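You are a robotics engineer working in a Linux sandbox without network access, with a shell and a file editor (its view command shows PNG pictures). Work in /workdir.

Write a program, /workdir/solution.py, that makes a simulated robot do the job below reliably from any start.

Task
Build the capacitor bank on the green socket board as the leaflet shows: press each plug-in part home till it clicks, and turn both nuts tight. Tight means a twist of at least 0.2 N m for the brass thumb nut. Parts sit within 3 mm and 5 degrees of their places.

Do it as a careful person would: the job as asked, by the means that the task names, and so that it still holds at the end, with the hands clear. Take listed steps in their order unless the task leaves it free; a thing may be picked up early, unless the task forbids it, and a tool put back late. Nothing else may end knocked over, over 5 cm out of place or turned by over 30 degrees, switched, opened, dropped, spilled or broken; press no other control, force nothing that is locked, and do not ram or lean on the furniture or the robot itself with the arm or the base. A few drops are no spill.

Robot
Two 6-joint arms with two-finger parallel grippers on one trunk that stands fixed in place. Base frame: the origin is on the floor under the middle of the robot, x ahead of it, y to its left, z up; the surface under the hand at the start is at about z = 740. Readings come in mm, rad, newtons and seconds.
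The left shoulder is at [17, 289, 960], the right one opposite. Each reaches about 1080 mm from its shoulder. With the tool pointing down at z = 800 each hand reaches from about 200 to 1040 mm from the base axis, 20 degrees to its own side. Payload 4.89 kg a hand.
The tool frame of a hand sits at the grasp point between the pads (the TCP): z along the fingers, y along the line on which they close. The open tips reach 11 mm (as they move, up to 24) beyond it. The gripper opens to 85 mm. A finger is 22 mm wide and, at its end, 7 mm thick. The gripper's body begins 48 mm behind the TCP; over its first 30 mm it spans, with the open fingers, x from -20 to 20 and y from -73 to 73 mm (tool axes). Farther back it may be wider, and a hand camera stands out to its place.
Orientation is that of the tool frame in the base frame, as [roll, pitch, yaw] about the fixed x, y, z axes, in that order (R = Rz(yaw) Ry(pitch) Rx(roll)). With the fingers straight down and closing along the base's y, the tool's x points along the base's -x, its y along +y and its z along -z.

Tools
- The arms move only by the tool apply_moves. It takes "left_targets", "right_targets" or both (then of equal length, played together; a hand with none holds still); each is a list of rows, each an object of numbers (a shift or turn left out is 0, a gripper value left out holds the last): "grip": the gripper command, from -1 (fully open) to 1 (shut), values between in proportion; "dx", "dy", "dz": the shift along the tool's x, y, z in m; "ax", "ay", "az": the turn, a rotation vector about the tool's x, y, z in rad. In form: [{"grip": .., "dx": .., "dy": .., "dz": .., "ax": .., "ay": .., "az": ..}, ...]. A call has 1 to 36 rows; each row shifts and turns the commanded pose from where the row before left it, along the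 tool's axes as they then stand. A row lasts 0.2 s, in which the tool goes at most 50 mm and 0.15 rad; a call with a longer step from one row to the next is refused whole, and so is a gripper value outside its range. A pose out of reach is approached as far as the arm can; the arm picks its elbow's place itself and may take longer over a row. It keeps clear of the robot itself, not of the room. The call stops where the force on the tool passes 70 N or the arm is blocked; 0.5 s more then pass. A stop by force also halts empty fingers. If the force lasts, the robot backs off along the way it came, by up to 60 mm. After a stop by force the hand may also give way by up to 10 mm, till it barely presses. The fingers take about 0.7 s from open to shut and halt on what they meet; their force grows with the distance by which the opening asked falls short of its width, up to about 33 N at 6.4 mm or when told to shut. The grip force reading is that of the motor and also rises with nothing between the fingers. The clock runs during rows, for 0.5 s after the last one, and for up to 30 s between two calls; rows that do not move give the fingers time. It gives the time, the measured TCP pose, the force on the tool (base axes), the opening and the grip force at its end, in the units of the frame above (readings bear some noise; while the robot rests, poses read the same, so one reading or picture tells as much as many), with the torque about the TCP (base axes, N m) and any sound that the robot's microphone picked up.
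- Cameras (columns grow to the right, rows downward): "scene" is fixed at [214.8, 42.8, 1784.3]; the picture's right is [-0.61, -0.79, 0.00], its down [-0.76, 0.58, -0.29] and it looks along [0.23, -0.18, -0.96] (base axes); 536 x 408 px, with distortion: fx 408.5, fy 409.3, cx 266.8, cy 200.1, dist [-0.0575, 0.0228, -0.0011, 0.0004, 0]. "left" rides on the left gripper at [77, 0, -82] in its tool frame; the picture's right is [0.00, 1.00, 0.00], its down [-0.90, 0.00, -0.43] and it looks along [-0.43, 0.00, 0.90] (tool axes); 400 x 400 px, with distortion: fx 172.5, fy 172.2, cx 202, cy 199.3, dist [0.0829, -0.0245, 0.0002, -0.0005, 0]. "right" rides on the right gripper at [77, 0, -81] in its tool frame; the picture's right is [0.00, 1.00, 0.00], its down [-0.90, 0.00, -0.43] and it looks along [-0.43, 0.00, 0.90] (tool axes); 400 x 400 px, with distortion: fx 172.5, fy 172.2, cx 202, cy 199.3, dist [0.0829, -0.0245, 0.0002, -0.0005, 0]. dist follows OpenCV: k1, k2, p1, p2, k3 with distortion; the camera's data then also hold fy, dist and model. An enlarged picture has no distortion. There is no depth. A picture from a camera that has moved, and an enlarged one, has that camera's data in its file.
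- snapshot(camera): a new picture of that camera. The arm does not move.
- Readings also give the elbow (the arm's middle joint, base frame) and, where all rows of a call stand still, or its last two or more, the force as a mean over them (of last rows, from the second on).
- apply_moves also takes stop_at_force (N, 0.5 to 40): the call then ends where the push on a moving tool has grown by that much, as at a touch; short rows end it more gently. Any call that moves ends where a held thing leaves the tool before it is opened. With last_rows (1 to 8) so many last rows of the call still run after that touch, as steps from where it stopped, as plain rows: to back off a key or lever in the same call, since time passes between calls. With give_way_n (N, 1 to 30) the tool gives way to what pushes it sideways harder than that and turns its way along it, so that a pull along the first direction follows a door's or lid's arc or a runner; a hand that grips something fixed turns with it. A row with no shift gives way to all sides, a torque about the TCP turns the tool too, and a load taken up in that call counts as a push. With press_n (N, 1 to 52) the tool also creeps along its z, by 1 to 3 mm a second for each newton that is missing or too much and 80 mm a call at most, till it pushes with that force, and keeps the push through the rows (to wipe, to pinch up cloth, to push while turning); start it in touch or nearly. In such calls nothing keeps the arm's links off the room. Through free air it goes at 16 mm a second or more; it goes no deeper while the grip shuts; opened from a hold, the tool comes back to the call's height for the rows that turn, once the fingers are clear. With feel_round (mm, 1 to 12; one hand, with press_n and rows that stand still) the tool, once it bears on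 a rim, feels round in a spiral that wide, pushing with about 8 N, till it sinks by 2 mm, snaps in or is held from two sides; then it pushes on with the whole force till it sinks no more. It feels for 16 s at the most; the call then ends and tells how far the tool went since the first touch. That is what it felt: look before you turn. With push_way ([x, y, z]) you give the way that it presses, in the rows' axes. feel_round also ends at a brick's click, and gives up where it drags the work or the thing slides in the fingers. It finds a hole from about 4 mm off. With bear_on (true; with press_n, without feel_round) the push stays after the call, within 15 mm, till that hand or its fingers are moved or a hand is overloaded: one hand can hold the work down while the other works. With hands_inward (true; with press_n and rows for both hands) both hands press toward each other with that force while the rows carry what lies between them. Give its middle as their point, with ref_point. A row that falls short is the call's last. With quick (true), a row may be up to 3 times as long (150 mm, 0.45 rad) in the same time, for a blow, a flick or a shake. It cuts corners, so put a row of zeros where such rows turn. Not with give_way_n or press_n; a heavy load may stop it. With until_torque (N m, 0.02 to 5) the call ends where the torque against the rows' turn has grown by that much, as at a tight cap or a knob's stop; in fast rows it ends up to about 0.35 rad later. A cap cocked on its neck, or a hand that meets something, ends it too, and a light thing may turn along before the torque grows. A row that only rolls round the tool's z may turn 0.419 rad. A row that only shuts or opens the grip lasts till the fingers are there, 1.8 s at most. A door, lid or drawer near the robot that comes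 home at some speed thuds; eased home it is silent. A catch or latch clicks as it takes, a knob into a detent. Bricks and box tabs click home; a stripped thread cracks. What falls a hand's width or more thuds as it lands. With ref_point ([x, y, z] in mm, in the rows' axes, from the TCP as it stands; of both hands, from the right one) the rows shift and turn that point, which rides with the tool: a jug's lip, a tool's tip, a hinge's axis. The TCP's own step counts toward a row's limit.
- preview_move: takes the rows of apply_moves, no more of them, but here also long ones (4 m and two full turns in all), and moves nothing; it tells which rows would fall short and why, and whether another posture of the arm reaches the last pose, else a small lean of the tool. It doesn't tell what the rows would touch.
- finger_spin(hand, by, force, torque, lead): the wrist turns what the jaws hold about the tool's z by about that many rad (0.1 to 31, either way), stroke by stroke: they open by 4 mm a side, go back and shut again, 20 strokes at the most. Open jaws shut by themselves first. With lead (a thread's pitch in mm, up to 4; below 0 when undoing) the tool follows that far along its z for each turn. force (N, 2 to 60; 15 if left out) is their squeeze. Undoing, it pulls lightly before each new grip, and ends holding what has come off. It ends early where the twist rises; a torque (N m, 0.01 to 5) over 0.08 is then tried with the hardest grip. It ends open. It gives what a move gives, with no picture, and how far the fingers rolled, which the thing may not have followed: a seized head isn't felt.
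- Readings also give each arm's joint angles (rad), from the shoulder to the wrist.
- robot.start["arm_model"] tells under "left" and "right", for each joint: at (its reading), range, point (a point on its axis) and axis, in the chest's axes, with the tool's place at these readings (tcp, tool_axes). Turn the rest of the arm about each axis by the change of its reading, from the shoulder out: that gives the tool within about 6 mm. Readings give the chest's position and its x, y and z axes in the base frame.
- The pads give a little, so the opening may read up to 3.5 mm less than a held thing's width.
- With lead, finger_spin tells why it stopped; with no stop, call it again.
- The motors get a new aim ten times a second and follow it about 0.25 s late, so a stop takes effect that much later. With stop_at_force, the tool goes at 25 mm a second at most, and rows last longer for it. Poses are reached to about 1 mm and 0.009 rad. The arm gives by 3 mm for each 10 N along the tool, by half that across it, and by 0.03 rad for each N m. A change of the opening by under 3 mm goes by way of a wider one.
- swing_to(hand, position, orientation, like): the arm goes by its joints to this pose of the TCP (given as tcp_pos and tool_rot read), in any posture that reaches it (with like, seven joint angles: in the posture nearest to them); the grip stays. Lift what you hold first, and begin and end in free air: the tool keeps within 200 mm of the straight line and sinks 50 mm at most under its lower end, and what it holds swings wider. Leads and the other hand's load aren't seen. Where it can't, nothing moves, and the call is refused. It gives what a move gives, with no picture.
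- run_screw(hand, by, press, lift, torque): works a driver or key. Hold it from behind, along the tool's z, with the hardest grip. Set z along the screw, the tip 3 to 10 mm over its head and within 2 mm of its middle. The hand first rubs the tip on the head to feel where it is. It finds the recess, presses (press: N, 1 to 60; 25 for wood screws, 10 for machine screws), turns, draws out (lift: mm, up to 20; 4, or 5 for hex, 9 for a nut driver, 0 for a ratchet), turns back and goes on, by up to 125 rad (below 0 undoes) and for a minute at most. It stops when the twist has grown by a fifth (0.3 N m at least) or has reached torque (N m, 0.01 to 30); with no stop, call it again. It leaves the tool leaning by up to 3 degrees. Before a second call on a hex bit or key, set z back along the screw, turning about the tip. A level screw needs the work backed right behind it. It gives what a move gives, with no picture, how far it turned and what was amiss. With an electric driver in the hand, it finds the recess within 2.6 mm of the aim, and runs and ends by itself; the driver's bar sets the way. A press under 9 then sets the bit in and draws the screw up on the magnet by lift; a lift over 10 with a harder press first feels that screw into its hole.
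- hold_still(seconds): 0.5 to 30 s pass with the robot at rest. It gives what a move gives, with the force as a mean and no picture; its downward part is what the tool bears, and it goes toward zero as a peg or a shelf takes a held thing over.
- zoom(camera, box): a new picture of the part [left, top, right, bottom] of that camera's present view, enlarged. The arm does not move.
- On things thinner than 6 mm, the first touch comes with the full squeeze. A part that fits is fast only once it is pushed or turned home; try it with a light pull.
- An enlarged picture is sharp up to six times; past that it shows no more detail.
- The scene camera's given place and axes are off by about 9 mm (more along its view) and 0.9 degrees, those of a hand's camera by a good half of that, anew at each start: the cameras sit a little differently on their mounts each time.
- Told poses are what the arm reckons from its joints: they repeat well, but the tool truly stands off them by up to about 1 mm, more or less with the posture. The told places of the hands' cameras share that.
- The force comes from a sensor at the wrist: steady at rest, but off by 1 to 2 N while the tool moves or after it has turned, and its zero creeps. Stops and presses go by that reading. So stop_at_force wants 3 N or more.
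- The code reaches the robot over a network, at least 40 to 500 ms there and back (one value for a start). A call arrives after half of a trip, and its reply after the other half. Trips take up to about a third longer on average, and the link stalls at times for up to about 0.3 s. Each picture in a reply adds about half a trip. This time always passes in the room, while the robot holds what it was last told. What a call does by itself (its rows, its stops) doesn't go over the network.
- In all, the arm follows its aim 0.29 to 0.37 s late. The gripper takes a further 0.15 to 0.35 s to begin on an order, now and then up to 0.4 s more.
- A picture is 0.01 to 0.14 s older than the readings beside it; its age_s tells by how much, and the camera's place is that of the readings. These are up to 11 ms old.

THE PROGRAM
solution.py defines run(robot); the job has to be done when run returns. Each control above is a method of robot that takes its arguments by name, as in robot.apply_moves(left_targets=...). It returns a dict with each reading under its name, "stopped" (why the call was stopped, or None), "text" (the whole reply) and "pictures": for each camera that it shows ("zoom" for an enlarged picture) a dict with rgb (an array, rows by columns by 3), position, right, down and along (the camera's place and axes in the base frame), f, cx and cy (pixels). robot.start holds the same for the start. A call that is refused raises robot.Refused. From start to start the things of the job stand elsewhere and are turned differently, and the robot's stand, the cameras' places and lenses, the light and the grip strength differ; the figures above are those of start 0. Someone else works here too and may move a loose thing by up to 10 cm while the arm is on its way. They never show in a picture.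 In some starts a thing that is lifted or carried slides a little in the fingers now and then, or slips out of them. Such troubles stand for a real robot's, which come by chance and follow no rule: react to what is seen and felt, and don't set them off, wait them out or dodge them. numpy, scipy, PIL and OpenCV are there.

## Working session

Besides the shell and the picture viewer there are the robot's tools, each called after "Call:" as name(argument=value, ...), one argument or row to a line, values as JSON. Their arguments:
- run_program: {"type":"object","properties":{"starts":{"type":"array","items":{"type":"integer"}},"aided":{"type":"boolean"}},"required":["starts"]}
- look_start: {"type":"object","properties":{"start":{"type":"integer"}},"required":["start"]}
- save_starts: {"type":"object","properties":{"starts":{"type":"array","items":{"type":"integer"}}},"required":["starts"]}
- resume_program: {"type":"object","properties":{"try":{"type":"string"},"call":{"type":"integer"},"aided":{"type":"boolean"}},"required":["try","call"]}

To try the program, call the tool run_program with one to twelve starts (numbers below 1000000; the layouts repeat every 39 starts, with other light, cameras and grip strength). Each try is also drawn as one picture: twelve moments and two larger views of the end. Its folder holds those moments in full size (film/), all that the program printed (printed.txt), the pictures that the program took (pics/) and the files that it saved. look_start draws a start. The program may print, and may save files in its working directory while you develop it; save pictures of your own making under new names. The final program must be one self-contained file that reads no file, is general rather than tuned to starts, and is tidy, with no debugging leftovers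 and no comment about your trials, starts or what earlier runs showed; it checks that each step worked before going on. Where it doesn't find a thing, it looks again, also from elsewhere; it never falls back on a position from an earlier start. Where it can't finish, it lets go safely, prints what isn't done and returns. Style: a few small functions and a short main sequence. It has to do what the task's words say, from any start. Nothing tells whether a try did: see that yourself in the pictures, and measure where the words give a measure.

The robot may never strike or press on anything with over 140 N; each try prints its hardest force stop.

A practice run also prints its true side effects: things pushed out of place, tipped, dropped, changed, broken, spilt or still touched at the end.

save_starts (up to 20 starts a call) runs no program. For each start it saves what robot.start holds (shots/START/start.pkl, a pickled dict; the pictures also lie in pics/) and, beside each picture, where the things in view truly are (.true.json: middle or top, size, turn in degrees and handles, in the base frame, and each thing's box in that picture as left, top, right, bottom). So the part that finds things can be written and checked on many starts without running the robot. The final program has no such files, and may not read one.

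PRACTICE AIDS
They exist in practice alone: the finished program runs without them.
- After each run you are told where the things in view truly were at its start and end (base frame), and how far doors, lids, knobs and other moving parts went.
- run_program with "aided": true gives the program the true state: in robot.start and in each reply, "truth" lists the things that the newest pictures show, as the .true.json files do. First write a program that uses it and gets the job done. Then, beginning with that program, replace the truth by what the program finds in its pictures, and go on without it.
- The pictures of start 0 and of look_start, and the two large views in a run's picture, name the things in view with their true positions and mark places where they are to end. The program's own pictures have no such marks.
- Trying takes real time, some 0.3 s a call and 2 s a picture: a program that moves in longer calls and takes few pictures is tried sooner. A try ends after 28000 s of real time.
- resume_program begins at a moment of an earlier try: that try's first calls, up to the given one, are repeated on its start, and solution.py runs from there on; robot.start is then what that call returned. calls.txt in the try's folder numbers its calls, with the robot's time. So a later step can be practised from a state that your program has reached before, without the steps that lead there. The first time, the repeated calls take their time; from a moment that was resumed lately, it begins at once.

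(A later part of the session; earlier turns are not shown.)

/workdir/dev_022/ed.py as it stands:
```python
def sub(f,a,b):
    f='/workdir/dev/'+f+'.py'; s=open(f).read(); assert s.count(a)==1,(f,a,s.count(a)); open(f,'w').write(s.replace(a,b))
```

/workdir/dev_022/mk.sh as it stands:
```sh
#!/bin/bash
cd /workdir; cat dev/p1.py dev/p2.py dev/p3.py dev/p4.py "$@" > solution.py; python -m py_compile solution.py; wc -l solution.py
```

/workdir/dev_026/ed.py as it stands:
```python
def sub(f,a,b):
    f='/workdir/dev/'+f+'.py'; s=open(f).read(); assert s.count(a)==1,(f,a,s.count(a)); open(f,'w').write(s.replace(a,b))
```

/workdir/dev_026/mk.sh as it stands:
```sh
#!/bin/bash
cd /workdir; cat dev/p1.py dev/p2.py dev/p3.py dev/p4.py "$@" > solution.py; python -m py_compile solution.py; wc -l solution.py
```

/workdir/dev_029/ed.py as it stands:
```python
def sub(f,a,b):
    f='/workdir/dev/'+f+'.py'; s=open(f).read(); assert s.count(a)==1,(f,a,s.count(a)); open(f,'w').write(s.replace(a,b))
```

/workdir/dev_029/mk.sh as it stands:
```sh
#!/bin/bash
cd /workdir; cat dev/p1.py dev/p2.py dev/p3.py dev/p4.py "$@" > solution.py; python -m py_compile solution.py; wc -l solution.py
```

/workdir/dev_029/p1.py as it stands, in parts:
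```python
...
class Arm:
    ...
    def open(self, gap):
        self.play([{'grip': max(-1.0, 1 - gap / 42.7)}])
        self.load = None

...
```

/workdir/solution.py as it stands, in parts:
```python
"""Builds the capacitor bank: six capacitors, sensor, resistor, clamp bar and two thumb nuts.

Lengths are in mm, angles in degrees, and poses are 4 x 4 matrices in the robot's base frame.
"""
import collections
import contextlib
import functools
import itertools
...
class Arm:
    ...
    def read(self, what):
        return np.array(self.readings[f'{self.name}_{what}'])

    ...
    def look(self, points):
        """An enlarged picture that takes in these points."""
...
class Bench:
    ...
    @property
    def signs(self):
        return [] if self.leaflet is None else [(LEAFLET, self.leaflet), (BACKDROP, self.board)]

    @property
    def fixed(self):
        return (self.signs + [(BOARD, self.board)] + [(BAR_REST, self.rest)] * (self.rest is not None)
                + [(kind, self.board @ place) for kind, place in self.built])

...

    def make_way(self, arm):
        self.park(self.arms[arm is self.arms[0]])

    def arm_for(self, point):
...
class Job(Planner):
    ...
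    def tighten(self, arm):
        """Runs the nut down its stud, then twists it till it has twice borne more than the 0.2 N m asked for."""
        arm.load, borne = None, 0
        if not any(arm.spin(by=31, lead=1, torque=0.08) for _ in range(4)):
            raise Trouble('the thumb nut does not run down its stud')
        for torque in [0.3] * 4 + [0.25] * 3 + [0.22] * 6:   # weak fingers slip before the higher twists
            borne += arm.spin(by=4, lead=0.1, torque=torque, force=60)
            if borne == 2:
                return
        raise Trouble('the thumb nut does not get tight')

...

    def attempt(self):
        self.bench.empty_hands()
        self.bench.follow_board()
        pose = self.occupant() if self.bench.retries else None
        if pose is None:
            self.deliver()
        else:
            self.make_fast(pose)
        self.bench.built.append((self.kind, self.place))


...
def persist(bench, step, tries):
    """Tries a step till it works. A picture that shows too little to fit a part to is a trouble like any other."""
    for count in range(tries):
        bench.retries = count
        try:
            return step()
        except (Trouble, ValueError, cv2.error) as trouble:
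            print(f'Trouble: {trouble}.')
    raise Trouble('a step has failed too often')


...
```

Call:
run_program(
  starts=[195,196,200,201,202,206,207,208,209,210,219,231],
  aided=false,
)

```text
start 195: the program ran to its end; ended at 1353 s after 511 calls; force stops 0; side effects: none; picture: runs/029_start195/film.png
truly, at the start (base frame, mm): red clamp bar middle [540.0, -152.0, 755.0], turned -91.0 degrees; yellow tank capacitor middle [657.0, 75.0, 755.0], turned 179.0 degrees; yellow tank capacitor middle [435.0, -42.0, 750.0], turned 115.0 degrees; yellow tank capacitor middle [412.0, 13.0, 750.0], turned 52.0 degrees; yellow tank capacitor middle [487.0, 130.0, 750.0], turned -15.0 degrees; yellow tank capacitor middle [758.0, 137.0, 750.0], turned 178.0 degrees; yellow tank capacitor middle [438.0, 60.0, 750.0], turned 144.0 degrees; blue current sensor middle [784.0, -473.0, 748.0], turned 18.0 degrees; white bleeder resistor middle [512.0, -413.0, 753.0], turned 88.0 degrees; brass thumb nut middle [569.0, -385.0, 749.0], turned -6.0 degrees; brass thumb nut middle [459.0, -152.0, 749.0], turned -72.0 degrees; antistatic pad middle [595.0, 108.0, 747.0], turned -90.0 degrees; antistatic pad middle [702.0, -346.0, 747.0], turned -90.0 degrees; antistatic pad middle [702.0, 108.0, 747.0], turned -86.0 degrees; yellow patch lead middle [576.0, -564.0, 743.0]; yellow patch plug middle [690.0, -531.0, 747.0], turned -90.0 degrees
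truly, at the end (base frame, mm): red clamp bar middle [669.0, -121.0, 800.0], turned -90.0 degrees; yellow tank capacitor middle [669.0, -50.0, 774.0], turned 90.0 degrees; yellow tank capacitor middle [670.0, -134.0, 774.0], turned -90.0 degrees; yellow tank capacitor middle [670.0, -162.0, 774.0], turned 90.0 degrees; yellow tank capacitor middle [669.0, -78.0, 774.0], turned 90.0 degrees; yellow tank capacitor middle [670.0, -106.0, 774.0], turned -90.0 degrees; yellow tank capacitor middle [670.0, -190.0, 774.0], turned -90.0 degrees; blue current sensor middle [611.0, -68.0, 776.0], turned -90.0 degrees; white bleeder resistor middle [612.0, -172.0, 767.0], turned 90.0 degrees; brass thumb nut middle [670.0, -222.0, 814.0], turned -28.0 degrees; brass thumb nut middle [669.0, -18.0, 814.0], turned -66.0 degrees; yellow patch lead middle [576.0, -564.0, 743.0]; antistatic pad middle [702.0, -346.0, 747.0], turned -90.0 degrees; bar rest middle [540.0, -152.0, 745.0], turned -91.0 degrees; yellow patch plug middle [690.0, -531.0, 747.0], turned -90.0 degrees; yellow patch plug middle [690.0, -597.0, 747.0], turned -90.0 degrees
Trouble: the capacitor is no longer where it was.
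Trouble: a sensor was hemmed in and had to be drawn clear.
Trouble: the sensor needs a better grip.
The capacitor bank is built.

start 196: the program ran to its end; ended at 1235 s after 438 calls; force stops 0; side effects: none; picture: runs/029_start196/film.png
truly, at the start (base frame, mm): red clamp bar middle [483.0, -78.0, 755.0], turned -81.0 degrees; yellow tank capacitor middle [363.0, 156.0, 750.0], turned 124.0 degrees; yellow tank capacitor middle [440.0, 64.0, 750.0], turned -93.0 degrees; yellow tank capacitor middle [354.0, 87.0, 750.0], turned -23.0 degrees; yellow tank capacitor middle [317.0, 199.0, 750.0], turned -72.0 degrees; yellow tank capacitor middle [732.0, 295.0, 750.0], turned -46.0 degrees; yellow tank capacitor middle [707.0, 142.0, 750.0], turned 165.0 degrees; blue current sensor middle [704.0, 13.0, 748.0], turned -177.0 degrees; white bleeder resistor middle [566.0, -261.0, 753.0], turned 141.0 degrees; brass thumb nut middle [782.0, -192.0, 749.0], turned -73.0 degrees; brass thumb nut middle [762.0, -260.0, 749.0], turned 77.0 degrees; antistatic pad middle [648.0, 210.0, 747.0], turned -94.0 degrees; antistatic pad middle [545.0, 208.0, 747.0], turned -90.0 degrees; antistatic pad middle [652.0, -246.0, 747.0], turned -90.0 degrees; leaflet middle [863.0, 55.0, 873.0], turned -93.0 degrees; socket board middle [600.0, -20.0, 778.0], turned -90.0 degrees
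truly, at the end (base frame, mm): red clamp bar middle [619.0, -21.0, 800.0], turned -90.0 degrees; yellow tank capacitor middle [619.0, -34.0, 775.0], turned -90.0 degrees; yellow tank capacitor middle [619.0, -90.0, 775.0], turned -90.0 degrees; yellow tank capacitor middle [620.0, -62.0, 775.0], turned -90.0 degrees; yellow tank capacitor middle [619.0, -6.0, 774.0], turned 90.0 degrees; yellow tank capacitor middle [619.0, 50.0, 775.0], turned 90.0 degrees; yellow tank capacitor middle [620.0, 22.0, 774.0], turned 90.0 degrees; blue current sensor middle [562.0, 32.0, 776.0], turned -90.0 degrees; white bleeder resistor middle [561.0, -72.0, 767.0], turned 90.0 degrees; brass thumb nut middle [620.0, 82.0, 814.0], turned 171.0 degrees; brass thumb nut middle [619.0, -122.0, 814.0], turned 66.0 degrees; yellow patch lead middle [526.0, -464.0, 743.0]; yellow patch plug middle [640.0, -431.0, 747.0], turned -90.0 degrees; orange patch lead middle [526.0, -582.0, 743.0]; antistatic pad middle [545.0, 208.0, 747.0], turned -90.0 degrees; orange patch plug middle [640.0, -549.0, 747.0], turned -90.0 degrees
The capacitor bank is built.

start 200: the program ran to its end; ended at 1148 s after 439 calls; force stops 0; side effects: none; picture: runs/029_start200/film.png
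truly, at the start (base frame, mm): red clamp bar middle [538.0, 3.0, 755.0], turned -85.0 degrees; yellow tank capacitor middle [422.0, 2.0, 750.0], turned 88.0 degrees; yellow tank capacitor middle [618.0, 276.0, 767.0], turned -80.0 degrees; yellow tank capacitor middle [490.0, 218.0, 750.0], turned -86.0 degrees; yellow tank capacitor middle [779.0, 255.0, 750.0], turned -125.0 degrees; yellow tank capacitor middle [549.0, 306.0, 750.0], turned -52.0 degrees; yellow tank capacitor middle [729.0, 138.0, 754.0], turned 1.0 degrees; blue current sensor middle [743.0, 40.0, 748.0], turned 158.0 degrees; white bleeder resistor middle [576.0, -298.0, 753.0], turned -19.0 degrees; brass thumb nut middle [398.0, -115.0, 749.0], turned 16.0 degrees; brass thumb nut middle [637.0, -169.0, 749.0], turned 153.0 degrees; antistatic pad middle [618.0, 276.0, 747.0], turned -80.0 degrees; antistatic pad middle [702.0, 258.0, 747.0], turned -90.0 degrees; antistatic pad middle [702.0, -196.0, 747.0], turned -90.0 degrees; bar rest middle [538.0, 3.0, 745.0], turned -85.0 degrees; socket board middle [650.0, 30.0, 778.0], turned -90.0 degrees
truly, at the end (base frame, mm): red clamp bar middle [669.0, 31.0, 800.0], turned -90.0 degrees; yellow tank capacitor middle [670.0, 72.0, 774.0], turned -90.0 degrees; yellow tank capacitor middle [670.0, -40.0, 774.0], turned -90.0 degrees; yellow tank capacitor middle [670.0, 44.0, 774.0], turned 90.0 degrees; yellow tank capacitor middle [670.0, 100.0, 774.0], turned 90.0 degrees; yellow tank capacitor middle [669.0, -12.0, 774.0], turned -90.0 degrees; yellow tank capacitor middle [670.0, 16.0, 774.0], turned 90.0 degrees; blue current sensor middle [612.0, 82.0, 776.0], turned 90.0 degrees; white bleeder resistor middle [612.0, -22.0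, 767.0], turned -90.0 degrees; brass thumb nut middle [670.0, 132.0, 814.0], turned -9.0 degrees; brass thumb nut middle [670.0, -72.0, 814.0], turned 130.0 degrees; yellow patch lead middle [576.0, -414.0, 743.0]; orange patch lead middle [576.0, -532.0, 743.0]; antistatic pad middle [618.0, 276.0, 747.0], turned -80.0 degrees; yellow patch plug middle [690.0, -381.0, 747.0], turned -90.0 degrees; yellow patch plug middle [690.0, -447.0, 747.0], turned -90.0 degrees
The capacitor bank is built.

start 201: the program ran to its end; ended at 1238 s after 444 calls; force stops 0; side effects: none; picture: runs/029_start201/film.png
truly, at the start (base frame, mm): red clamp bar middle [532.0, 10.0, 755.0], turned -92.0 degrees; yellow tank capacitor middle [433.0, 208.0, 750.0], turned -147.0 degrees; yellow tank capacitor middle [847.0, 245.0, 751.0], turned 148.0 degrees; yellow tank capacitor middle [474.0, -52.0, 750.0], turned 86.0 degrees; yellow tank capacitor middle [645.0, 304.0, 750.0], turned 174.0 degrees; yellow tank capacitor middle [421.0, 306.0, 750.0], turned -76.0 degrees; yellow tank capacitor middle [785.0, -79.0, 750.0], turned 53.0 degrees; blue current sensor middle [417.0, -276.0, 748.0], turned -106.0 degrees; white bleeder resistor middle [669.0, -181.0, 756.0], turned -125.0 degrees; brass thumb nut middle [805.0, -278.0, 749.0], turned -24.0 degrees; brass thumb nut middle [709.0, -302.0, 749.0], turned 15.0 degrees; antistatic pad middle [628.0, -193.0, 747.0], turned -61.0 degrees; antistatic pad middle [581.0, 257.0, 747.0], turned -79.0 degrees; bar rest middle [532.0, 10.0, 745.0], turned -92.0 degrees; socket board middle [650.0, 30.0, 778.0], turned -90.0 degrees; antistatic pad middle [702.0, 258.0, 747.0], turned -90.0 degrees
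truly, at the end (base frame, mm): red clamp bar middle [670.0, 29.0, 800.0], turned -90.0 degrees; yellow tank capacitor middle [669.0, 44.0, 775.0], turned -90.0 degrees; yellow tank capacitor middle [670.0, 16.0, 774.0], turned 90.0 degrees; yellow tank capacitor middle [669.0, -40.0, 774.0], turned 90.0 degrees; yellow tank capacitor middle [669.0, 72.0, 774.0], turned -90.0 degrees; yellow tank capacitor middle [669.0, 100.0, 774.0], turned 90.0 degrees; yellow tank capacitor middle [669.0, -12.0, 774.0], turned 90.0 degrees; white bleeder resistor middle [611.0, -22.0, 768.0], turned -90.0 degrees; brass thumb nut middle [669.0, -72.0, 814.0], turned -47.0 degrees; brass thumb nut middle [669.0, 132.0, 814.0], turned -11.0 degrees; yellow patch lead middle [576.0, -414.0, 743.0]; orange patch lead middle [576.0, -532.0, 743.0]; antistatic pad middle [581.0, 257.0, 747.0], turned -79.0 degrees; yellow patch plug middle [690.0, -381.0, 747.0], turned -90.0 degrees; yellow patch plug middle [690.0, -447.0, 747.0], turned -90.0 degrees; antistatic pad middle [628.0, -194.0, 747.0], turned -61.0 degrees
The capacitor bank is built.

start 202: the program ran to its end; ended at 1490 s after 458 calls; force stops 0; side effects: none; picture: runs/029_start202/film.png
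truly, at the start (base frame, mm): red clamp bar middle [591.0, 71.0, 755.0], turned -91.0 degrees; yellow tank capacitor middle [489.0, 134.0, 750.0], turned 146.0 degrees; yellow tank capacitor middle [445.0, 73.0, 750.0], turned 157.0 degrees; yellow tank capacitor middle [833.0, 271.0, 750.0], turned 0.0 degrees; yellow tank capacitor middle [833.0, 318.0, 750.0], turned -178.0 degrees; yellow tank capacitor middle [724.0, 355.0, 767.0], turned -45.0 degrees; yellow tank capacitor middle [827.0, 179.0, 750.0], turned -175.0 degrees; blue current sensor middle [834.0, -79.0, 748.0], turned -140.0 degrees; white bleeder resistor middle [660.0, -105.0, 753.0], turned 112.0 degrees; brass thumb nut middle [825.0, -131.0, 749.0], turned 6.0 degrees; brass thumb nut middle [744.0, -286.0, 749.0], turned 103.0 degrees; yellow patch lead middle [626.0, -364.0, 743.0]; antistatic pad middle [752.0, -146.0, 747.0], turned -90.0 degrees; yellow patch plug middle [740.0, -331.0, 747.0], turned -90.0 degrees; antistatic pad middle [645.0, 308.0, 747.0], turned -90.0 degrees; yellow patch plug middle [740.0, -397.0, 747.0], turned -90.0 degrees
truly, at the end (base frame, mm): red clamp bar middle [717.0, 81.0, 800.0], turned -91.0 degrees; yellow tank capacitor middle [717.0, 66.0, 774.0], turned 90.0 degrees; yellow tank capacitor middle [717.0, 94.0, 774.0], turned 90.0 degrees; yellow tank capacitor middle [717.0, 38.0, 774.0], turned 90.0 degrees; yellow tank capacitor middle [717.0, 10.0, 774.0], turned 90.0 degrees; yellow tank capacitor middle [717.0, 150.0, 774.0], turned -90.0 degrees; yellow tank capacitor middle [718.0, 122.0, 774.0], turned -90.0 degrees; blue current sensor middle [660.0, 132.0, 776.0], turned 89.0 degrees; white bleeder resistor middle [659.0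, 28.0, 767.0], turned 90.0 degrees; brass thumb nut middle [718.0, 182.0, 814.0], turned -17.0 degrees; brass thumb nut middle [717.0, -22.0, 814.0], turned 95.0 degrees; yellow patch lead middle [626.0, -364.0, 743.0]; orange patch lead middle [626.0, -482.0, 743.0]; antistatic pad middle [645.0, 308.0, 747.0], turned -90.0 degrees; yellow patch plug middle [740.0, -397.0, 747.0], turned -90.0 degrees; orange patch plug middle [740.0, -449.0, 747.0], turned -90.0 degrees
Trouble: a capacitor was hemmed in and had to be drawn clear.
The capacitor bank is built.

start 206: the program ran to its end; ended at 1712 s after 498 calls; force stops 0; side effects: none; picture: runs/029_start206/film.png
truly, at the start (base frame, mm): red clamp bar middle [546.0, 23.0, 755.0], turned -89.0 degrees; yellow tank capacitor middle [424.0, 192.0, 750.0], turned -79.0 degrees; yellow tank capacitor middle [469.0, 38.0, 750.0], turned 29.0 degrees; yellow tank capacitor middle [488.0, 157.0, 750.0], turned -108.0 degrees; yellow tank capacitor middle [779.0, 237.0, 750.0], turned -93.0 degrees; yellow tank capacitor middle [835.0, 287.0, 751.0], turned -86.0 degrees; yellow tank capacitor middle [743.0, 87.0, 750.0], turned -13.0 degrees; blue current sensor middle [674.0, -311.0, 748.0], turned 114.0 degrees; white bleeder resistor middle [539.0, -181.0, 753.0], turned 169.0 degrees; brass thumb nut middle [776.0, -191.0, 749.0], turned 43.0 degrees; brass thumb nut middle [604.0, -173.0, 749.0], turned 117.0 degrees; antistatic pad middle [595.0, 258.0, 747.0], turned -90.0 degrees; antistatic pad middle [702.0, 258.0, 747.0], turned -90.0 degrees; bar rest middle [546.0, 23.0, 745.0], turned -89.0 degrees; socket board middle [650.0, 30.0, 778.0], turned -90.0 degrees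; antistatic pad middle [702.0, -196.0, 747.0], turned -90.0 degrees
truly, at the end (base frame, mm): red clamp bar middle [670.0, 31.0, 800.0], turned -90.0 degrees; yellow tank capacitor middle [669.0, 44.0, 774.0], turned 90.0 degrees; yellow tank capacitor middle [669.0, 72.0, 774.0], turned -90.0 degrees; yellow tank capacitor middle [669.0, 16.0, 774.0], turned -90.0 degrees; yellow tank capacitor middle [669.0, -12.0, 774.0], turned 90.0 degrees; yellow tank capacitor middle [669.0, -40.0, 774.0], turned -90.0 degrees; yellow tank capacitor middle [669.0, 100.0, 774.0], turned -90.0 degrees; blue current sensor middle [611.0, 82.0, 776.0], turned -90.0 degrees; white bleeder resistor middle [611.0, -22.0, 767.0], turned 90.0 degrees; brass thumb nut middle [669.0, -72.0, 814.0], turned 22.0 degrees; brass thumb nut middle [669.0, 132.0, 814.0], turned 120.0 degrees; yellow patch lead middle [576.0, -414.0, 743.0]; orange patch lead middle [576.0, -532.0, 743.0]; antistatic pad middle [595.0, 258.0, 747.0], turned -90.0 degrees; yellow patch plug middle [690.0, -381.0, 747.0], turned -90.0 degrees; yellow patch plug middle [690.0, -447.0, 747.0], turned -90.0 degrees
Trouble: the left hand did not get through (stopped in row 18 (left hand): the held thing left the tool; the commanded pose is now the measured one).
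The capacitor bank is built.

start 207: the program ran to its end; ended at 1484 s after 469 calls; force stops 0; side effects: none; picture: runs/029_start207/film.png
truly, at the start (base frame, mm): red clamp bar middle [517.0, -78.0, 755.0], turned -98.0 degrees; yellow tank capacitor middle [394.0, 128.0, 750.0], turned 128.0 degrees; yellow tank capacitor middle [512.0, 212.0, 750.0], turned 33.0 degrees; yellow tank capacitor middle [647.0, 88.0, 750.0], turned -79.0 degrees; yellow tank capacitor middle [773.0, -99.0, 750.0], turned -8.0 degrees; yellow tank capacitor middle [773.0, 90.0, 750.0], turned 59.0 degrees; yellow tank capacitor middle [743.0, 232.0, 750.0], turned -179.0 degrees; blue current sensor middle [633.0, -297.0, 748.0], turned -123.0 degrees; white bleeder resistor middle [534.0, -251.0, 753.0], turned -140.0 degrees; brass thumb nut middle [430.0, -129.0, 749.0], turned -8.0 degrees; brass thumb nut middle [767.0, -166.0, 749.0], turned 78.0 degrees; antistatic pad middle [702.0, -296.0, 747.0], turned -90.0 degrees; antistatic pad middle [595.0, 158.0, 747.0], turned -90.0 degrees; yellow patch plug middle [691.0, -481.0, 747.0], turned -90.0 degrees; yellow patch lead middle [576.0, -514.0, 743.0]; antistatic pad middle [697.0, 158.0, 747.0], turned -86.0 degrees
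truly, at the end (base frame, mm): red clamp bar middle [668.0, -69.0, 800.0], turned -90.0 degrees; yellow tank capacitor middle [669.0, -84.0, 774.0], turned -90.0 degrees; yellow tank capacitor middle [669.0, -56.0, 775.0], turned -90.0 degrees; yellow tank capacitor middle [669.0, -140.0, 774.0], turned -90.0 degrees; yellow tank capacitor middle [669.0, -28.0, 774.0], turned 90.0 degrees; yellow tank capacitor middle [669.0, -112.0, 775.0], turned -90.0 degrees; yellow tank capacitor middle [669.0, 0.0, 774.0], turned 90.0 degrees; blue current sensor middle [611.0, -18.0, 776.0], turned -90.0 degrees; white bleeder resistor middle [611.0, -122.0, 767.0], turned -90.0 degrees; brass thumb nut middle [669.0, 32.0, 814.0], turned -49.0 degrees; brass thumb nut middle [668.0, -172.0, 814.0], turned 84.0 degrees; yellow patch lead middle [576.0, -514.0, 743.0]; yellow patch plug middle [691.0, -481.0, 747.0], turned -90.0 degrees; orange patch lead middle [577.0, -632.0, 743.0]; antistatic pad middle [702.0, -296.0, 747.0], turned -90.0 degrees; antistatic pad middle [595.0, 158.0, 747.0], turned -90.0 degrees
Trouble: the capacitor needs a better grip.
The capacitor bank is built.

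start 208: the program ran to its end; ended at 1116 s after 424 calls; force stops 0; side effects: none; picture: runs/029_start208/film.png
truly, at the start (base frame, mm): red clamp bar middle [431.0, 53.0, 755.0], turned -69.0 degrees; yellow tank capacitor middle [444.0, 246.0, 750.0], turned 33.0 degrees; yellow tank capacitor middle [545.0, 258.0, 767.0], turned -90.0 degrees; yellow tank capacitor middle [601.0, 346.0, 750.0], turned 165.0 degrees; yellow tank capacitor middle [716.0, 267.0, 750.0], turned 162.0 degrees; yellow tank capacitor middle [445.0, 300.0, 750.0], turned -81.0 degrees; yellow tank capacitor middle [731.0, 353.0, 750.0], turned -146.0 degrees; blue current sensor middle [573.0, -283.0, 748.0], turned 142.0 degrees; white bleeder resistor middle [808.0, -189.0, 753.0], turned -180.0 degrees; brass thumb nut middle [498.0, -142.0, 749.0], turned 52.0 degrees; brass thumb nut middle [419.0, -202.0, 749.0], turned 51.0 degrees; antistatic pad middle [545.0, 258.0, 747.0], turned -90.0 degrees; antistatic pad middle [652.0, -196.0, 747.0], turned -90.0 degrees; antistatic pad middle [651.0, 258.0, 747.0], turned -91.0 degrees; yellow patch plug middle [640.0, -381.0, 747.0], turned -90.0 degrees; yellow patch lead middle [526.0, -414.0, 743.0]
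truly, at the end (base frame, mm): red clamp bar middle [619.0, 31.0, 800.0], turned -90.0 degrees; yellow tank capacitor middle [619.0, -40.0, 774.0], turned 90.0 degrees; yellow tank capacitor middle [619.0, 100.0, 774.0], turned -90.0 degrees; yellow tank capacitor middle [619.0, 72.0, 775.0], turned -90.0 degrees; yellow tank capacitor middle [619.0, 16.0, 774.0], turned 90.0 degrees; yellow tank capacitor middle [619.0, -12.0, 774.0], turned 90.0 degrees; yellow tank capacitor middle [619.0, 44.0, 774.0], turned -90.0 degrees; blue current sensor middle [561.0, 82.0, 776.0], turned -90.0 degrees; white bleeder resistor middle [561.0, -22.0, 767.0], turned 90.0 degrees; brass thumb nut middle [619.0, 132.0, 814.0], turned 25.0 degrees; brass thumb nut middle [619.0, -72.0, 814.0], turned 22.0 degrees; yellow patch lead middle [526.0, -414.0, 743.0]; orange patch lead middle [526.0, -532.0, 743.0]; antistatic pad middle [545.0, 258.0, 747.0], turned -90.0 degrees; yellow patch plug middle [640.0, -381.0, 747.0], turned -90.0 degrees; yellow patch plug middle [640.0, -447.0, 747.0], turned -90.0 degrees
The capacitor bank is built.

start 209: the program ran to its end; ended at 1235 s after 476 calls; force stops 0; side effects: none; picture: runs/029_start209/film.png
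truly, at the start (base frame, mm): red clamp bar middle [538.0, -58.0, 755.0], turned -93.0 degrees; yellow tank capacitor middle [375.0, 55.0, 750.0], turned -112.0 degrees; yellow tank capacitor middle [590.0, 159.0, 767.0], turned -92.0 degrees; yellow tank capacitor middle [456.0, 108.0, 750.0], turned -158.0 degrees; yellow tank capacitor middle [754.0, -48.0, 750.0], turned -88.0 degrees; yellow tank capacitor middle [634.0, 144.0, 755.0], turned -2.0 degrees; yellow tank capacitor middle [671.0, 224.0, 750.0], turned -12.0 degrees; blue current sensor middle [615.0, -422.0, 748.0], turned -180.0 degrees; white bleeder resistor middle [539.0, -230.0, 753.0], turned -68.0 degrees; brass thumb nut middle [594.0, -246.0, 749.0], turned -52.0 degrees; brass thumb nut middle [767.0, -176.0, 749.0], turned -27.0 degrees; antistatic pad middle [591.0, 159.0, 747.0], turned -91.0 degrees; antistatic pad middle [702.0, -296.0, 747.0], turned -90.0 degrees; antistatic pad middle [712.0, 154.0, 747.0], turned -97.0 degrees; socket board middle [650.0, -70.0, 778.0], turned -90.0 degrees; yellow patch plug middle [690.0, -481.0, 747.0], turned -90.0 degrees
truly, at the end (base frame, mm): red clamp bar middle [668.0, -70.0, 800.0], turned -90.0 degrees; yellow tank capacitor middle [669.0, -28.0, 774.0], turned -90.0 degrees; yellow tank capacitor middle [669.0, -112.0, 774.0], turned -90.0 degrees; yellow tank capacitor middle [669.0, 0.0, 774.0], turned -90.0 degrees; yellow tank capacitor middle [668.0, -56.0, 774.0], turned -90.0 degrees; yellow tank capacitor middle [668.0, -140.0, 774.0], turned -90.0 degrees; yellow tank capacitor middle [669.0, -84.0, 774.0], turned -90.0 degrees; blue current sensor middle [610.0, -18.0, 776.0], turned -90.0 degrees; white bleeder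 resistor middle [611.0, -123.0, 767.0], turned -90.0 degrees; brass thumb nut middle [669.0, -172.0, 814.0], turned -94.0 degrees; brass thumb nut middle [668.0, 32.0, 814.0], turned -23.0 degrees; yellow patch lead middle [576.0, -514.0, 743.0]; yellow patch plug middle [690.0, -481.0, 747.0], turned -90.0 degrees; orange patch lead middle [576.0, -632.0, 743.0]; antistatic pad middle [702.0, -296.0, 747.0], turned -90.0 degrees; antistatic pad middle [591.0, 159.0, 747.0], turned -91.0 degrees
Trouble: the capacitor needs a better grip.
The capacitor bank is built.

start 210: the program ran to its end; ended at 1409 s after 501 calls; force stops 0; side effects: none; picture: runs/029_start210/film.png
truly, at the start (base frame, mm): red clamp bar middle [541.0, -14.0, 755.0], turned -95.0 degrees; yellow tank capacitor middle [846.0, 300.0, 750.0], turned 34.0 degrees; yellow tank capacitor middle [555.0, 161.0, 750.0], turned 71.0 degrees; yellow tank capacitor middle [526.0, 230.0, 750.0], turned 20.0 degrees; yellow tank capacitor middle [803.0, 261.0, 755.0], turned -126.0 degrees; yellow tank capacitor middle [457.0, 38.0, 750.0], turned -72.0 degrees; yellow tank capacitor middle [764.0, 234.0, 750.0], turned 82.0 degrees; blue current sensor middle [759.0, -14.0, 748.0], turned 91.0 degrees; white bleeder resistor middle [554.0, -168.0, 753.0], turned -151.0 degrees; brass thumb nut middle [428.0, 103.0, 749.0], turned 171.0 degrees; brass thumb nut middle [807.0, -272.0, 749.0], turned 63.0 degrees; antistatic pad middle [702.0, -196.0, 747.0], turned -90.0 degrees; bar rest middle [541.0, -14.0, 745.0], turned -95.0 degrees; socket board middle [650.0, 30.0, 778.0], turned -90.0 degrees; antistatic pad middle [595.0, 258.0, 747.0], turned -90.0 degrees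; small parts carton middle [875.0, -258.0, 785.0], turned -90.0 degrees
truly, at the end (base frame, mm): red clamp bar middle [669.0, 31.0, 800.0], turned -90.0 degrees; yellow tank capacitor middle [670.0, 17.0, 774.0], turned 90.0 degrees; yellow tank capacitor middle [669.0, 45.0, 774.0], turned 90.0 degrees; yellow tank capacitor middle [669.0, 73.0, 774.0], turned -90.0 degrees; yellow tank capacitor middle [669.0, -39.0, 774.0], turned -90.0 degrees; yellow tank capacitor middle [669.0, 101.0, 774.0], turned -90.0 degrees; yellow tank capacitor middle [670.0, -11.0, 774.0], turned -90.0 degrees; blue current sensor middle [611.0, 82.0, 776.0], turned 90.0 degrees; white bleeder resistor middle [611.0, -22.0, 767.0], turned -90.0 degrees; brass thumb nut middle [669.0, 133.0, 814.0], turned 142.0 degrees; brass thumb nut middle [669.0, -71.0, 814.0], turned 38.0 degrees; yellow patch lead middle [576.0, -414.0, 743.0]; orange patch lead middle [576.0, -532.0, 743.0]; antistatic pad middle [595.0, 258.0, 747.0], turned -90.0 degrees; yellow patch plug middle [691.0, -381.0, 747.0], turned -90.0 degrees; yellow patch plug middle [691.0, -447.0, 747.0], turned -90.0 degrees
Trouble: the capacitor is no longer where it was.
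Trouble: no capacitor could be lifted.
The capacitor bank is built.

start 219: the program ran to its end; ended at 1360 s after 494 calls; force stops 0; side effects: none; picture: runs/029_start219/film.png
truly, at the start (base frame, mm): red clamp bar middle [593.0, 5.0, 755.0], turned -87.0 degrees; yellow tank capacitor middle [679.0, 256.0, 763.0], turned 95.0 degrees; yellow tank capacitor middle [686.0, 183.0, 755.0], turned -48.0 degrees; yellow tank capacitor middle [883.0, 303.0, 750.0], turned -47.0 degrees; yellow tank capacitor middle [497.0, 224.0, 750.0], turned -76.0 degrees; yellow tank capacitor middle [787.0, 237.0, 755.0], turned 178.0 degrees; yellow tank capacitor middle [445.0, 312.0, 750.0], turned -5.0 degrees; blue current sensor middle [546.0, -176.0, 748.0], turned 23.0 degrees; white bleeder resistor middle [518.0, -19.0, 753.0], turned -65.0 degrees; brass thumb nut middle [798.0, 151.0, 749.0], turned 78.0 degrees; brass thumb nut middle [639.0, -156.0, 749.0], turned -164.0 degrees; antistatic pad middle [630.0, 258.0, 747.0], turned -80.0 degrees; antistatic pad middle [739.0, 261.0, 747.0], turned -93.0 degrees; bar rest middle [593.0, 5.0, 745.0], turned -87.0 degrees; antistatic pad middle [752.0, -196.0, 747.0], turned -90.0 degrees; socket board middle [700.0, 30.0, 778.0], turned -90.0 degrees
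truly, at the end (base frame, mm): red clamp bar middle [716.0, 27.0, 800.0], turned -91.0 degrees; yellow tank capacitor middle [715.0, -43.0, 774.0], turned 89.0 degrees; yellow tank capacitor middle [715.0, -15.0, 774.0], turned 89.0 degrees; yellow tank capacitor middle [717.0, 69.0, 775.0], turned 89.0 degrees; yellow tank capacitor middle [716.0, 13.0, 775.0], turned -91.0 degrees; yellow tank capacitor middle [716.0, 41.0, 774.0], turned -91.0 degrees; yellow tank capacitor middle [718.0, 97.0, 774.0], turned 89.0 degrees; blue current sensor middle [659.0, 80.0, 776.0], turned -91.0 degrees; white bleeder resistor middle [657.0, -24.0, 767.0], turned -91.0 degrees; brass thumb nut middle [718.0, 129.0, 814.0], turned 17.0 degrees; brass thumb nut middle [713.0, -75.0, 814.0], turned 137.0 degrees; yellow patch lead middle [626.0, -414.0, 743.0]; orange patch lead middle [626.0, -532.0, 743.0]; antistatic pad middle [630.0, 258.0, 747.0], turned -80.0 degrees; yellow patch plug middle [740.0, -381.0, 747.0], turned -90.0 degrees; yellow patch plug middle [740.0, -447.0, 747.0], turned -90.0 degrees
Trouble: the capacitor needs a better grip.
Trouble: the capacitor needs a better grip.
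The capacitor bank is built.

start 231: the program ran to its end; ended at 1216 s after 461 calls; force stops 0; side effects: none; picture: runs/029_start231/film.png
truly, at the start (base frame, mm): red clamp bar middle [543.0, -23.0, 755.0], turned -89.0 degrees; yellow tank capacitor middle [749.0, -48.0, 750.0], turned -101.0 degrees; yellow tank capacitor middle [487.0, -89.0, 750.0], turned 126.0 degrees; yellow tank capacitor middle [631.0, 147.0, 754.0], turned -2.0 degrees; yellow tank capacitor middle [455.0, 52.0, 750.0], turned -93.0 degrees; yellow tank capacitor middle [747.0, 68.0, 750.0], turned -99.0 degrees; yellow tank capacitor middle [792.0, 205.0, 750.0], turned 175.0 degrees; blue current sensor middle [428.0, 6.0, 748.0], turned -56.0 degrees; white bleeder resistor middle [627.0, -255.0, 753.0], turned -111.0 degrees; brass thumb nut middle [714.0, -372.0, 749.0], turned 159.0 degrees; brass thumb nut middle [538.0, -222.0, 749.0], turned -108.0 degrees; antistatic pad middle [702.0, 208.0, 747.0], turned -90.0 degrees; antistatic pad middle [586.0, 210.0, 747.0], turned -96.0 degrees; socket board middle [650.0, -20.0, 778.0], turned -90.0 degrees; leaflet middle [898.0, -41.0, 873.0], turned -92.0 degrees; bar rest middle [544.0, -23.0, 745.0], turned -89.0 degrees
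truly, at the end (base frame, mm): red clamp bar middle [669.0, -19.0, 800.0], turned -90.0 degrees; yellow tank capacitor middle [669.0, -34.0, 774.0], turned -90.0 degrees; yellow tank capacitor middle [669.0, -90.0, 774.0], turned -90.0 degrees; yellow tank capacitor middle [669.0, 22.0, 774.0], turned 90.0 degrees; yellow tank capacitor middle [669.0, -62.0, 774.0], turned -90.0 degrees; yellow tank capacitor middle [669.0, 50.0, 774.0], turned -90.0 degrees; yellow tank capacitor middle [669.0, -6.0, 774.0], turned 90.0 degrees; blue current sensor middle [611.0, 32.0, 776.0], turned 90.0 degrees; white bleeder resistor middle [611.0, -72.0, 767.0], turned -90.0 degrees; brass thumb nut middle [669.0, -122.0, 814.0], turned 150.0 degrees; brass thumb nut middle [669.0, 82.0, 814.0], turned -135.0 degrees; yellow patch lead middle [576.0, -464.0, 743.0]; orange patch lead middle [576.0, -582.0, 743.0]; antistatic pad middle [586.0, 210.0, 747.0], turned -96.0 degrees; yellow patch plug middle [690.0, -431.0, 747.0], turned -90.0 degrees; yellow patch plug middle [690.0, -497.0, 747.0], turned -90.0 degrees
Trouble: the capacitor needs a better grip.
The capacitor bank is built.
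```

View /workdir/runs/029_start201/film.png

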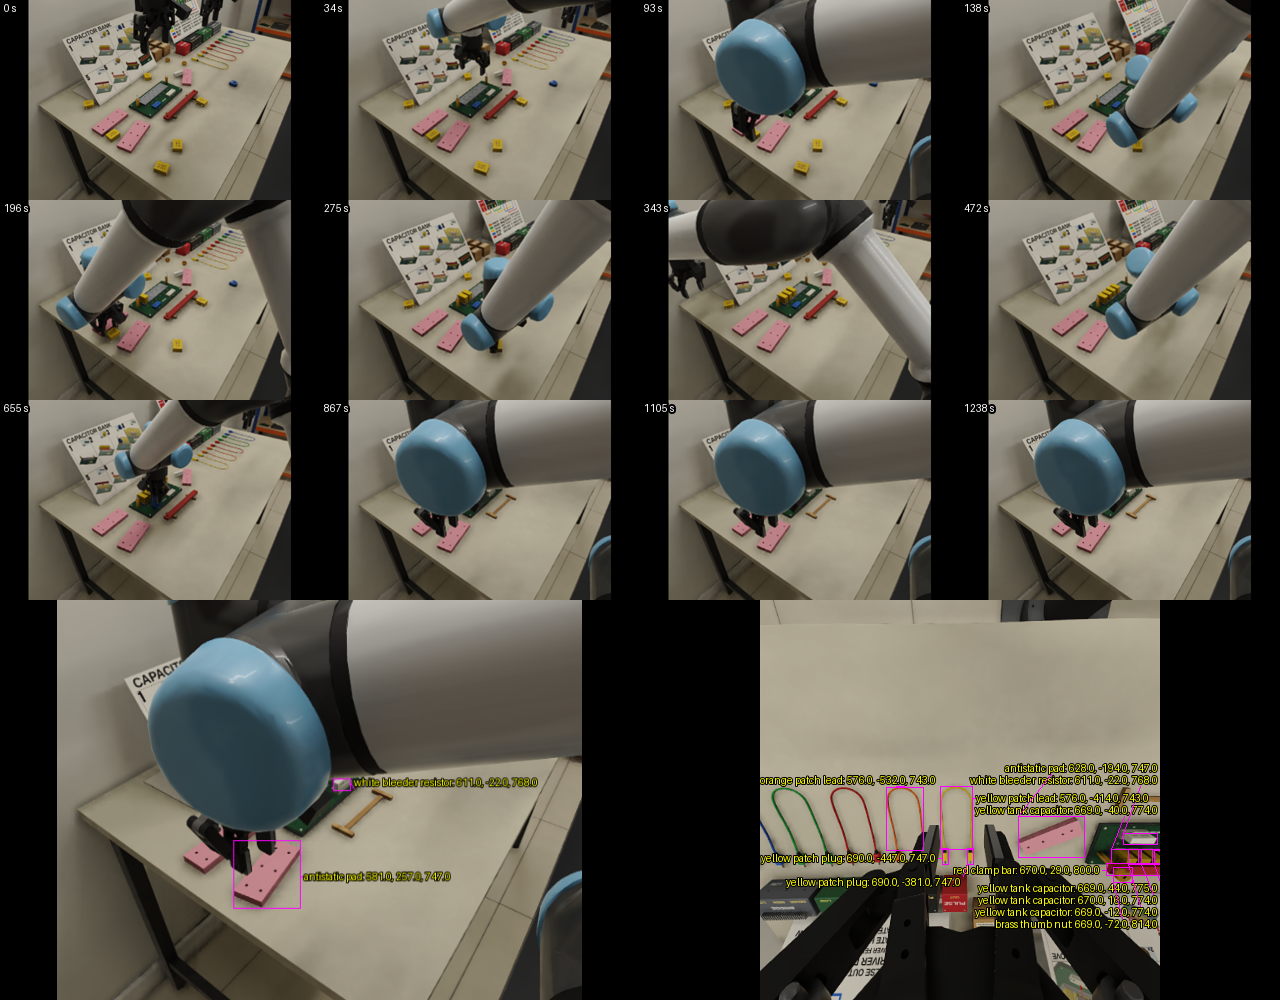

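```bash
cd /workdir; for d in runs/029_*; do echo "$d snaps $(grep -c snap $d/log.txt) presses $(grep -c feel_round $d/log.txt) heard-other: $(grep -o "heard: [^t]*" $d/log.txt | grep -v "None\|snap" | sort | uniq -c | tr '\n' ' ' | cut -c1-120) | torque stops: $(grep finger_spin $d/log.txt | grep "stop: .*torque.* heard" | grep -o "'torque': [0-9.]*" | cut -d' ' -f2 | tr '\n' ' ') tries $(grep -c finger_spin $d/log.txt)"; done; grep -A8 "PICK resistor" runs/029_start201/log.txt | cut -c1-220; grep -A9 "PICK sensor" runs/029_start201/log.txt | cut -c1-220
```

```text
runs/029_start195 snaps 8 presses 11 heard-other:  | torque stops: 0.08 0.3 0.3 0.08 0.3 0.3  tries 10
runs/029_start196 snaps 8 presses 11 heard-other:  | torque stops: 0.08 0.3 0.3 0.08 0.3 0.3  tries 10
runs/029_start200 snaps 8 presses 11 heard-other:  | torque stops: 0.08 0.3 0.3 0.08 0.3 0.3  tries 10
runs/029_start201 snaps 8 presses 11 heard-other:  | torque stops: 0.08 0.3 0.3 0.08 0.3 0.3  tries 10
runs/029_start202 snaps 8 presses 11 heard-other:  | torque stops: 0.08 0.25 0.22 0.08 0.3 0.25  tries 19
runs/029_start206 snaps 8 presses 11 heard-other:       1 heard:   | torque stops: 0.08 0.25 0.22 0.08 0.3 0.25  tries 19
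runs/029_start207 snaps 8 presses 11 heard-other:  | torque stops: 0.08 0.25 0.25 0.08 0.3 0.25  tries 18
runs/029_start208 snaps 8 presses 11 heard-other:  | torque stops: 0.08 0.3 0.3 0.08 0.3 0.3  tries 10
runs/029_start209 snaps 8 presses 11 heard-other:  | torque stops: 0.08 0.3 0.3 0.08 0.3 0.3  tries 10
runs/029_start210 snaps 8 presses 11 heard-other:  | torque stops: 0.08 0.3 0.3 0.08 0.3 0.3  tries 10
runs/029_start219 snaps 8 presses 12 heard-other:  | torque stops: 0.08 0.3 0.3 0.08 0.3 0.3  tries 10
runs/029_start231 snaps 8 presses 11 heard-other:  | torque stops: 0.08 0.3 0.3 0.08 0.3 0.3  tries 10
  674 #340 PICK resistor [ 669.7 -180.3  760.8] sc 0.97 r w14 lean0.0 u0.0 d7.0 a308 tilt 12 play 7 c2.4 -> direct
  684 #345   pick_up ag 0.92 moved [ 0.  -0.1 -0.1] 0.2 
  696 #352  measure r 1 w14 lean0.0 u0.0 d7.0 a308 moved [0. 0. 0.] 0.0 ag 0.99 gap 14.1 
  706 #355   CALL apply_moves r {'press_n': 16, 'feel_round': 4} stop: it sank and bears again, or is held from two sides; the comm heard: snap tcp [611.5, -21.7, 789.3] F [0.0, -0.4, 1.5] gap 14.1 ['the right tool went 
  706 #355  set_in True at [0.1 0.7 1.4]
  709 #358   let_go ag 0.99 moved [-0.   0.2  1. ] 0.2 
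  714 #361  plate [649.   29.4] 0.92 yaw 0.19 []
  718 #365  inspect clamp bar [532.7  10.6 756.2] 0.94 [([532.0, 11.0, 755.0], 0.99, '')]
  718 #365 PICK clamp bar [531.7  10.7 755.1] sc 0.99 l w22 lean0.0 u0.0 d3.0 a132 tilt 0 play 7 c3.5 -> direct
  592 #298 PICK sensor [ 413.  -274.6  750. ] sc 0.93 r w34 lean90.0 u8.0 d5.0 a180 tilt 0 play 7 c3.8 -> w16 lean0.0 u0.0 d13.0 a584
  601 #303   pick_up ag 0.83 moved [-0.1  0.1 -0.6] 0.1 
  622 #313  measure r 2 w34 lean92.1 u6.8 d3.0 a192 moved [-1.2 -0.   2. ] -2.1 ag 0.95 gap 34.0 
  635 #320  measure l 2 w16 lean0.0 u0.0 d13.0 a584 moved [0. 0. 0.] 0.0 ag 0.83 gap 16.3 
  642 #322  done hand_over
  648 #326  measure l 1 w16 lean0.0 u0.0 d12.9 a584 moved [0. 0. 0.] 0.0 ag 0.98 gap 16.3 
  657 #329   CALL apply_moves l {'press_n': 16, 'feel_round': 4} stop: it sank and bears again, or is held from two sides; the comm heard: snap tcp [611.5, 82.2, 790.3] F [-0.9, 0.0, 1.6] gap 16.3 ['the left tool went si
  657 #329  set_in True at [-0.   0.5  0.5]
  660 #332   let_go ag 0.89 moved [ 0.1 -0.1  0.8] 0.1 
  666 #335  plate [648.5  29.4] 0.92 yaw 0.24 []
```

```bash
cd /workdir; python - <<'E'
import glob,re,pickle
for d in sorted(glob.glob('runs/02[689]_*')):
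    s=''
    for l in open(d+'/log.txt'):
        if 'finger_spin' in l:
            t=re.search(r"'torque': ([0-9.]+)",l).group(1); st=re.search(r'stop: (.*?) heard',l).group(1); h=l.split('finger_spin ')[1][0]
            if t=='0.08': s+=(' |%s '%h if 'torque' in st else '')
            else: s+=t[1:]+('+ ' if 'torque' in st else '- ')
    if s.count('-'): print(d[5:],s)
E
grep finger_spin runs/029_start202/log.txt | cut -c1-260 | head -12
```

```text
026_start35  |r .3+ .3- .3+  |r .3+ .3+ 
026_start55  |r .3+ .3- .3- .3+  |r .3- .3- .3- .3- .25- .25+ .25+ 
026_start7  |r .3+ .3- .3- .3- .25+  |r .3+ .3- .3+ 
029_start202  |r .3- .3- .3- .3- .25- .25+ .25- .22+  |r .3+ .3- .3- .3- .25+ 
029_start206  |r .3- .3- .3- .3- .25- .25+ .25- .22+  |r .3+ .3- .3- .3- .25+ 
029_start207  |r .3- .3- .3- .3- .25+ .25+  |r .3+ .3- .3- .3- .25- .25+ 
  831 #413   CALL finger_spin r {'by': 31, 'lead': 1, 'torque': 0.08} stop: None heard: None tcp [718.7, 182.2, 836.1] F [-1.3, -4.9, -3.9] gap 38.3 ['fingers rolled: 17.628']
  896 #414   CALL finger_spin r {'by': 31, 'lead': 1, 'torque': 0.08} stop: None heard: None tcp [718.8, 182.9, 832.7] F [-2.5, -5.2, -3.6] gap 38.3 ['fingers rolled: 15.708']
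  931 #415   CALL finger_spin r {'by': 31, 'lead': 1, 'torque': 0.08} stop: the twist at the wrist rose to the torque asked for heard: None tcp [718.2, 182.0, 832.0] F [1.6, 2.6, 2.0] gap 38.3 ['fingers rolled: 3.997']
  963 #416   CALL finger_spin r {'by': 4, 'lead': 0.1, 'torque': 0.3, 'force': 60} stop: None heard: None tcp [716.6, 180.8, 832.3] F [0.2, -0.4, -0.7] gap 38.1 ['fingers rolled: 3.997']
  986 #417   CALL finger_spin r {'by': 4, 'lead': 0.1, 'torque': 0.3, 'force': 60} stop: None heard: None tcp [717.8, 183.3, 832.4] F [-1.0, -2.8, -2.4] gap 39.7 ['fingers rolled: 3.997']
 1020 #418   CALL finger_spin r {'by': 4, 'lead': 0.1, 'torque': 0.3, 'force': 60} stop: None heard: None tcp [718.3, 182.7, 832.3] F [0.1, -1.9, -2.4] gap 39.2 ['fingers rolled: 3.997']
 1041 #419   CALL finger_spin r {'by': 4, 'lead': 0.1, 'torque': 0.3, 'force': 60} stop: None heard: None tcp [717.9, 181.1, 832.2] F [-2.0, -4.1, -3.4] gap 39.7 ['fingers rolled: 3.997']
 1085 #420   CALL finger_spin r {'by': 4, 'lead': 0.1, 'torque': 0.25, 'force': 60} stop: None heard: None tcp [717.0, 181.9, 832.6] F [1.5, 1.8, 1.7] gap 38.9 ['fingers rolled: 3.997']
 1099 #421   CALL finger_spin r {'by': 4, 'lead': 0.1, 'torque': 0.25, 'force': 60} stop: the twist at the wrist rose to the torque asked for heard: None tcp [716.9, 182.3, 832.3] F [1.3, 1.3, 0.8] gap 39.7 ['fingers rolled: 0.157']
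 1132 #422   CALL finger_spin r {'by': 4, 'lead': 0.1, 'torque': 0.25, 'force': 60} stop: None heard: None tcp [717.1, 183.3, 831.4] F [-0.1, -0.4, -0.6] gap 38.9 ['fingers rolled: 3.997']
 1147 #423   CALL finger_spin r {'by': 4, 'lead': 0.1, 'torque': 0.22, 'force': 60} stop: the twist at the wrist rose to the torque asked for heard: None tcp [717.4, 183.4, 832.4] F [-0.4, -1.8, -0.9] gap 39.7 ['fingers rolled: 0.157']
 1254 #447   CALL finger_spin r {'by': 31, 'lead': 1, 'torque': 0.08} stop: None heard: None tcp [718.0, -22.0, 834.4] F [-2.3, -4.4, -4.2] gap 38.3 ['fingers rolled: 17.977']
```

```bash
cd /workdir; python - <<'E'
exec(open('/workdir/dev/ed.py').read())
sub('p1','''"""Builds the capacitor bank: six capacitors, sensor, resistor, clamp bar and two thumb nuts.

Lengths''','''"""Builds the capacitor bank: six capacitors, sensor, resistor, clamp bar and two thumb nuts.

The hand cameras are calibrated on the board's holes, and the parts are found by fitting their shapes to pictures.
Each part is lifted, passed to the other hand if it has to be turned upright, made fast in its seat and checked there.
A step that goes wrong raises Trouble and is tried again from a fresh look.

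Lengths''')
sub('p4',"""        for torque in [0.3] * 4 + [0.25] * 3 + [0.22] * 6:   # weak fingers slip before the higher twists
""","""        for torque in [0.3] * 4 + [0.25] * 3 + [0.22] * 4 + [0.21] * 4:   # weak fingers slip at the higher twists
""")
sub('p4',"""    def signs(self):
""","""    def signs(self):
        \"\"\"The tall things at the back of the table, the leaflet first, as (shape, pose).\"\"\"
""")
sub('p4',"""    def fixed(self):
""","""    def fixed(self):
        \"\"\"All that is to stay where it is, as (shape, pose).\"\"\"
""")
sub('p4',"""    def attempt(self):
""","""    def attempt(self):
        \"\"\"One try at this seat, from whatever state the last try left.\"\"\"
""")
sub('p4',"""    def make_way(self, arm):
""","""    def make_way(self, arm):
        \"\"\"Parks the other arm.\"\"\"
""")
sub('p4',"print(f'Trouble: {trouble}.')","print(f'Setback: {trouble}.')")
E
dev/mk.sh; awk 'length>120{print FNR": "length}' solution.py; grep -n -i "start\b\|open(\|pickle\|truth\|debug\|trial" solution.py | grep -v "arm.open\|\.open(\|def open" | cut -c1-140; tail -28 solution.py; cp solution.py dev/final_030.py
```

```text
1492 solution.py
162:        start, now = self.tool, self.read('joint angles')[self.JOINTS]
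163:        distance, angle = apart(start, goal)
169:            poses = [start]
172:                        else start @ nudge(np.r_[0, 0, 0, twist(start, goal) * share]))
173:                poses.append(frame((start + (goal - start) * share)[:3, 3], axes[:3, :3]))
268:            for start, end, other in ((a + low * up, b + low * up, -up), (a + high * up, b + high * up, up),
270:                count = max(1, round(norm(end - start) / spacing))
271:                rows += [(start + (end - start) * (i + 0.5) / count, (end - start) / norm(end - start), other, side)
1064:        readings = dict(robot.start)
            self.make_fast(pose)
        self.bench.built.append((self.kind, self.place))


# ---------------------------------------------------------------- the job

def persist(bench, step, tries):
    """Tries a step till it works. A picture that shows too little to fit a part to is a trouble like any other."""
    for count in range(tries):
        bench.retries = count
        try:
            return step()
        except (Trouble, ValueError, cv2.error) as trouble:
            print(f'Setback: {trouble}.')
    raise Trouble('a step has failed too often')


def run(robot):
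    bench = Bench(robot)
    with contextlib.suppress(Trouble):
        persist(bench, bench.find_board, 4)
        for kind, place in STEPS:
            persist(bench, Job(bench, kind, place).attempt, 16)
    for step in [bench.empty_hands] + [functools.partial(bench.park, arm) for arm in bench.arms]:
        with contextlib.suppress(Trouble):
            persist(bench, step, 2)
    left = [kind.name for kind, _ in STEPS[len(bench.built):]]
    print('Not fitted: ' + ', '.join(left) if left else 'The capacitor bank is built.')
```

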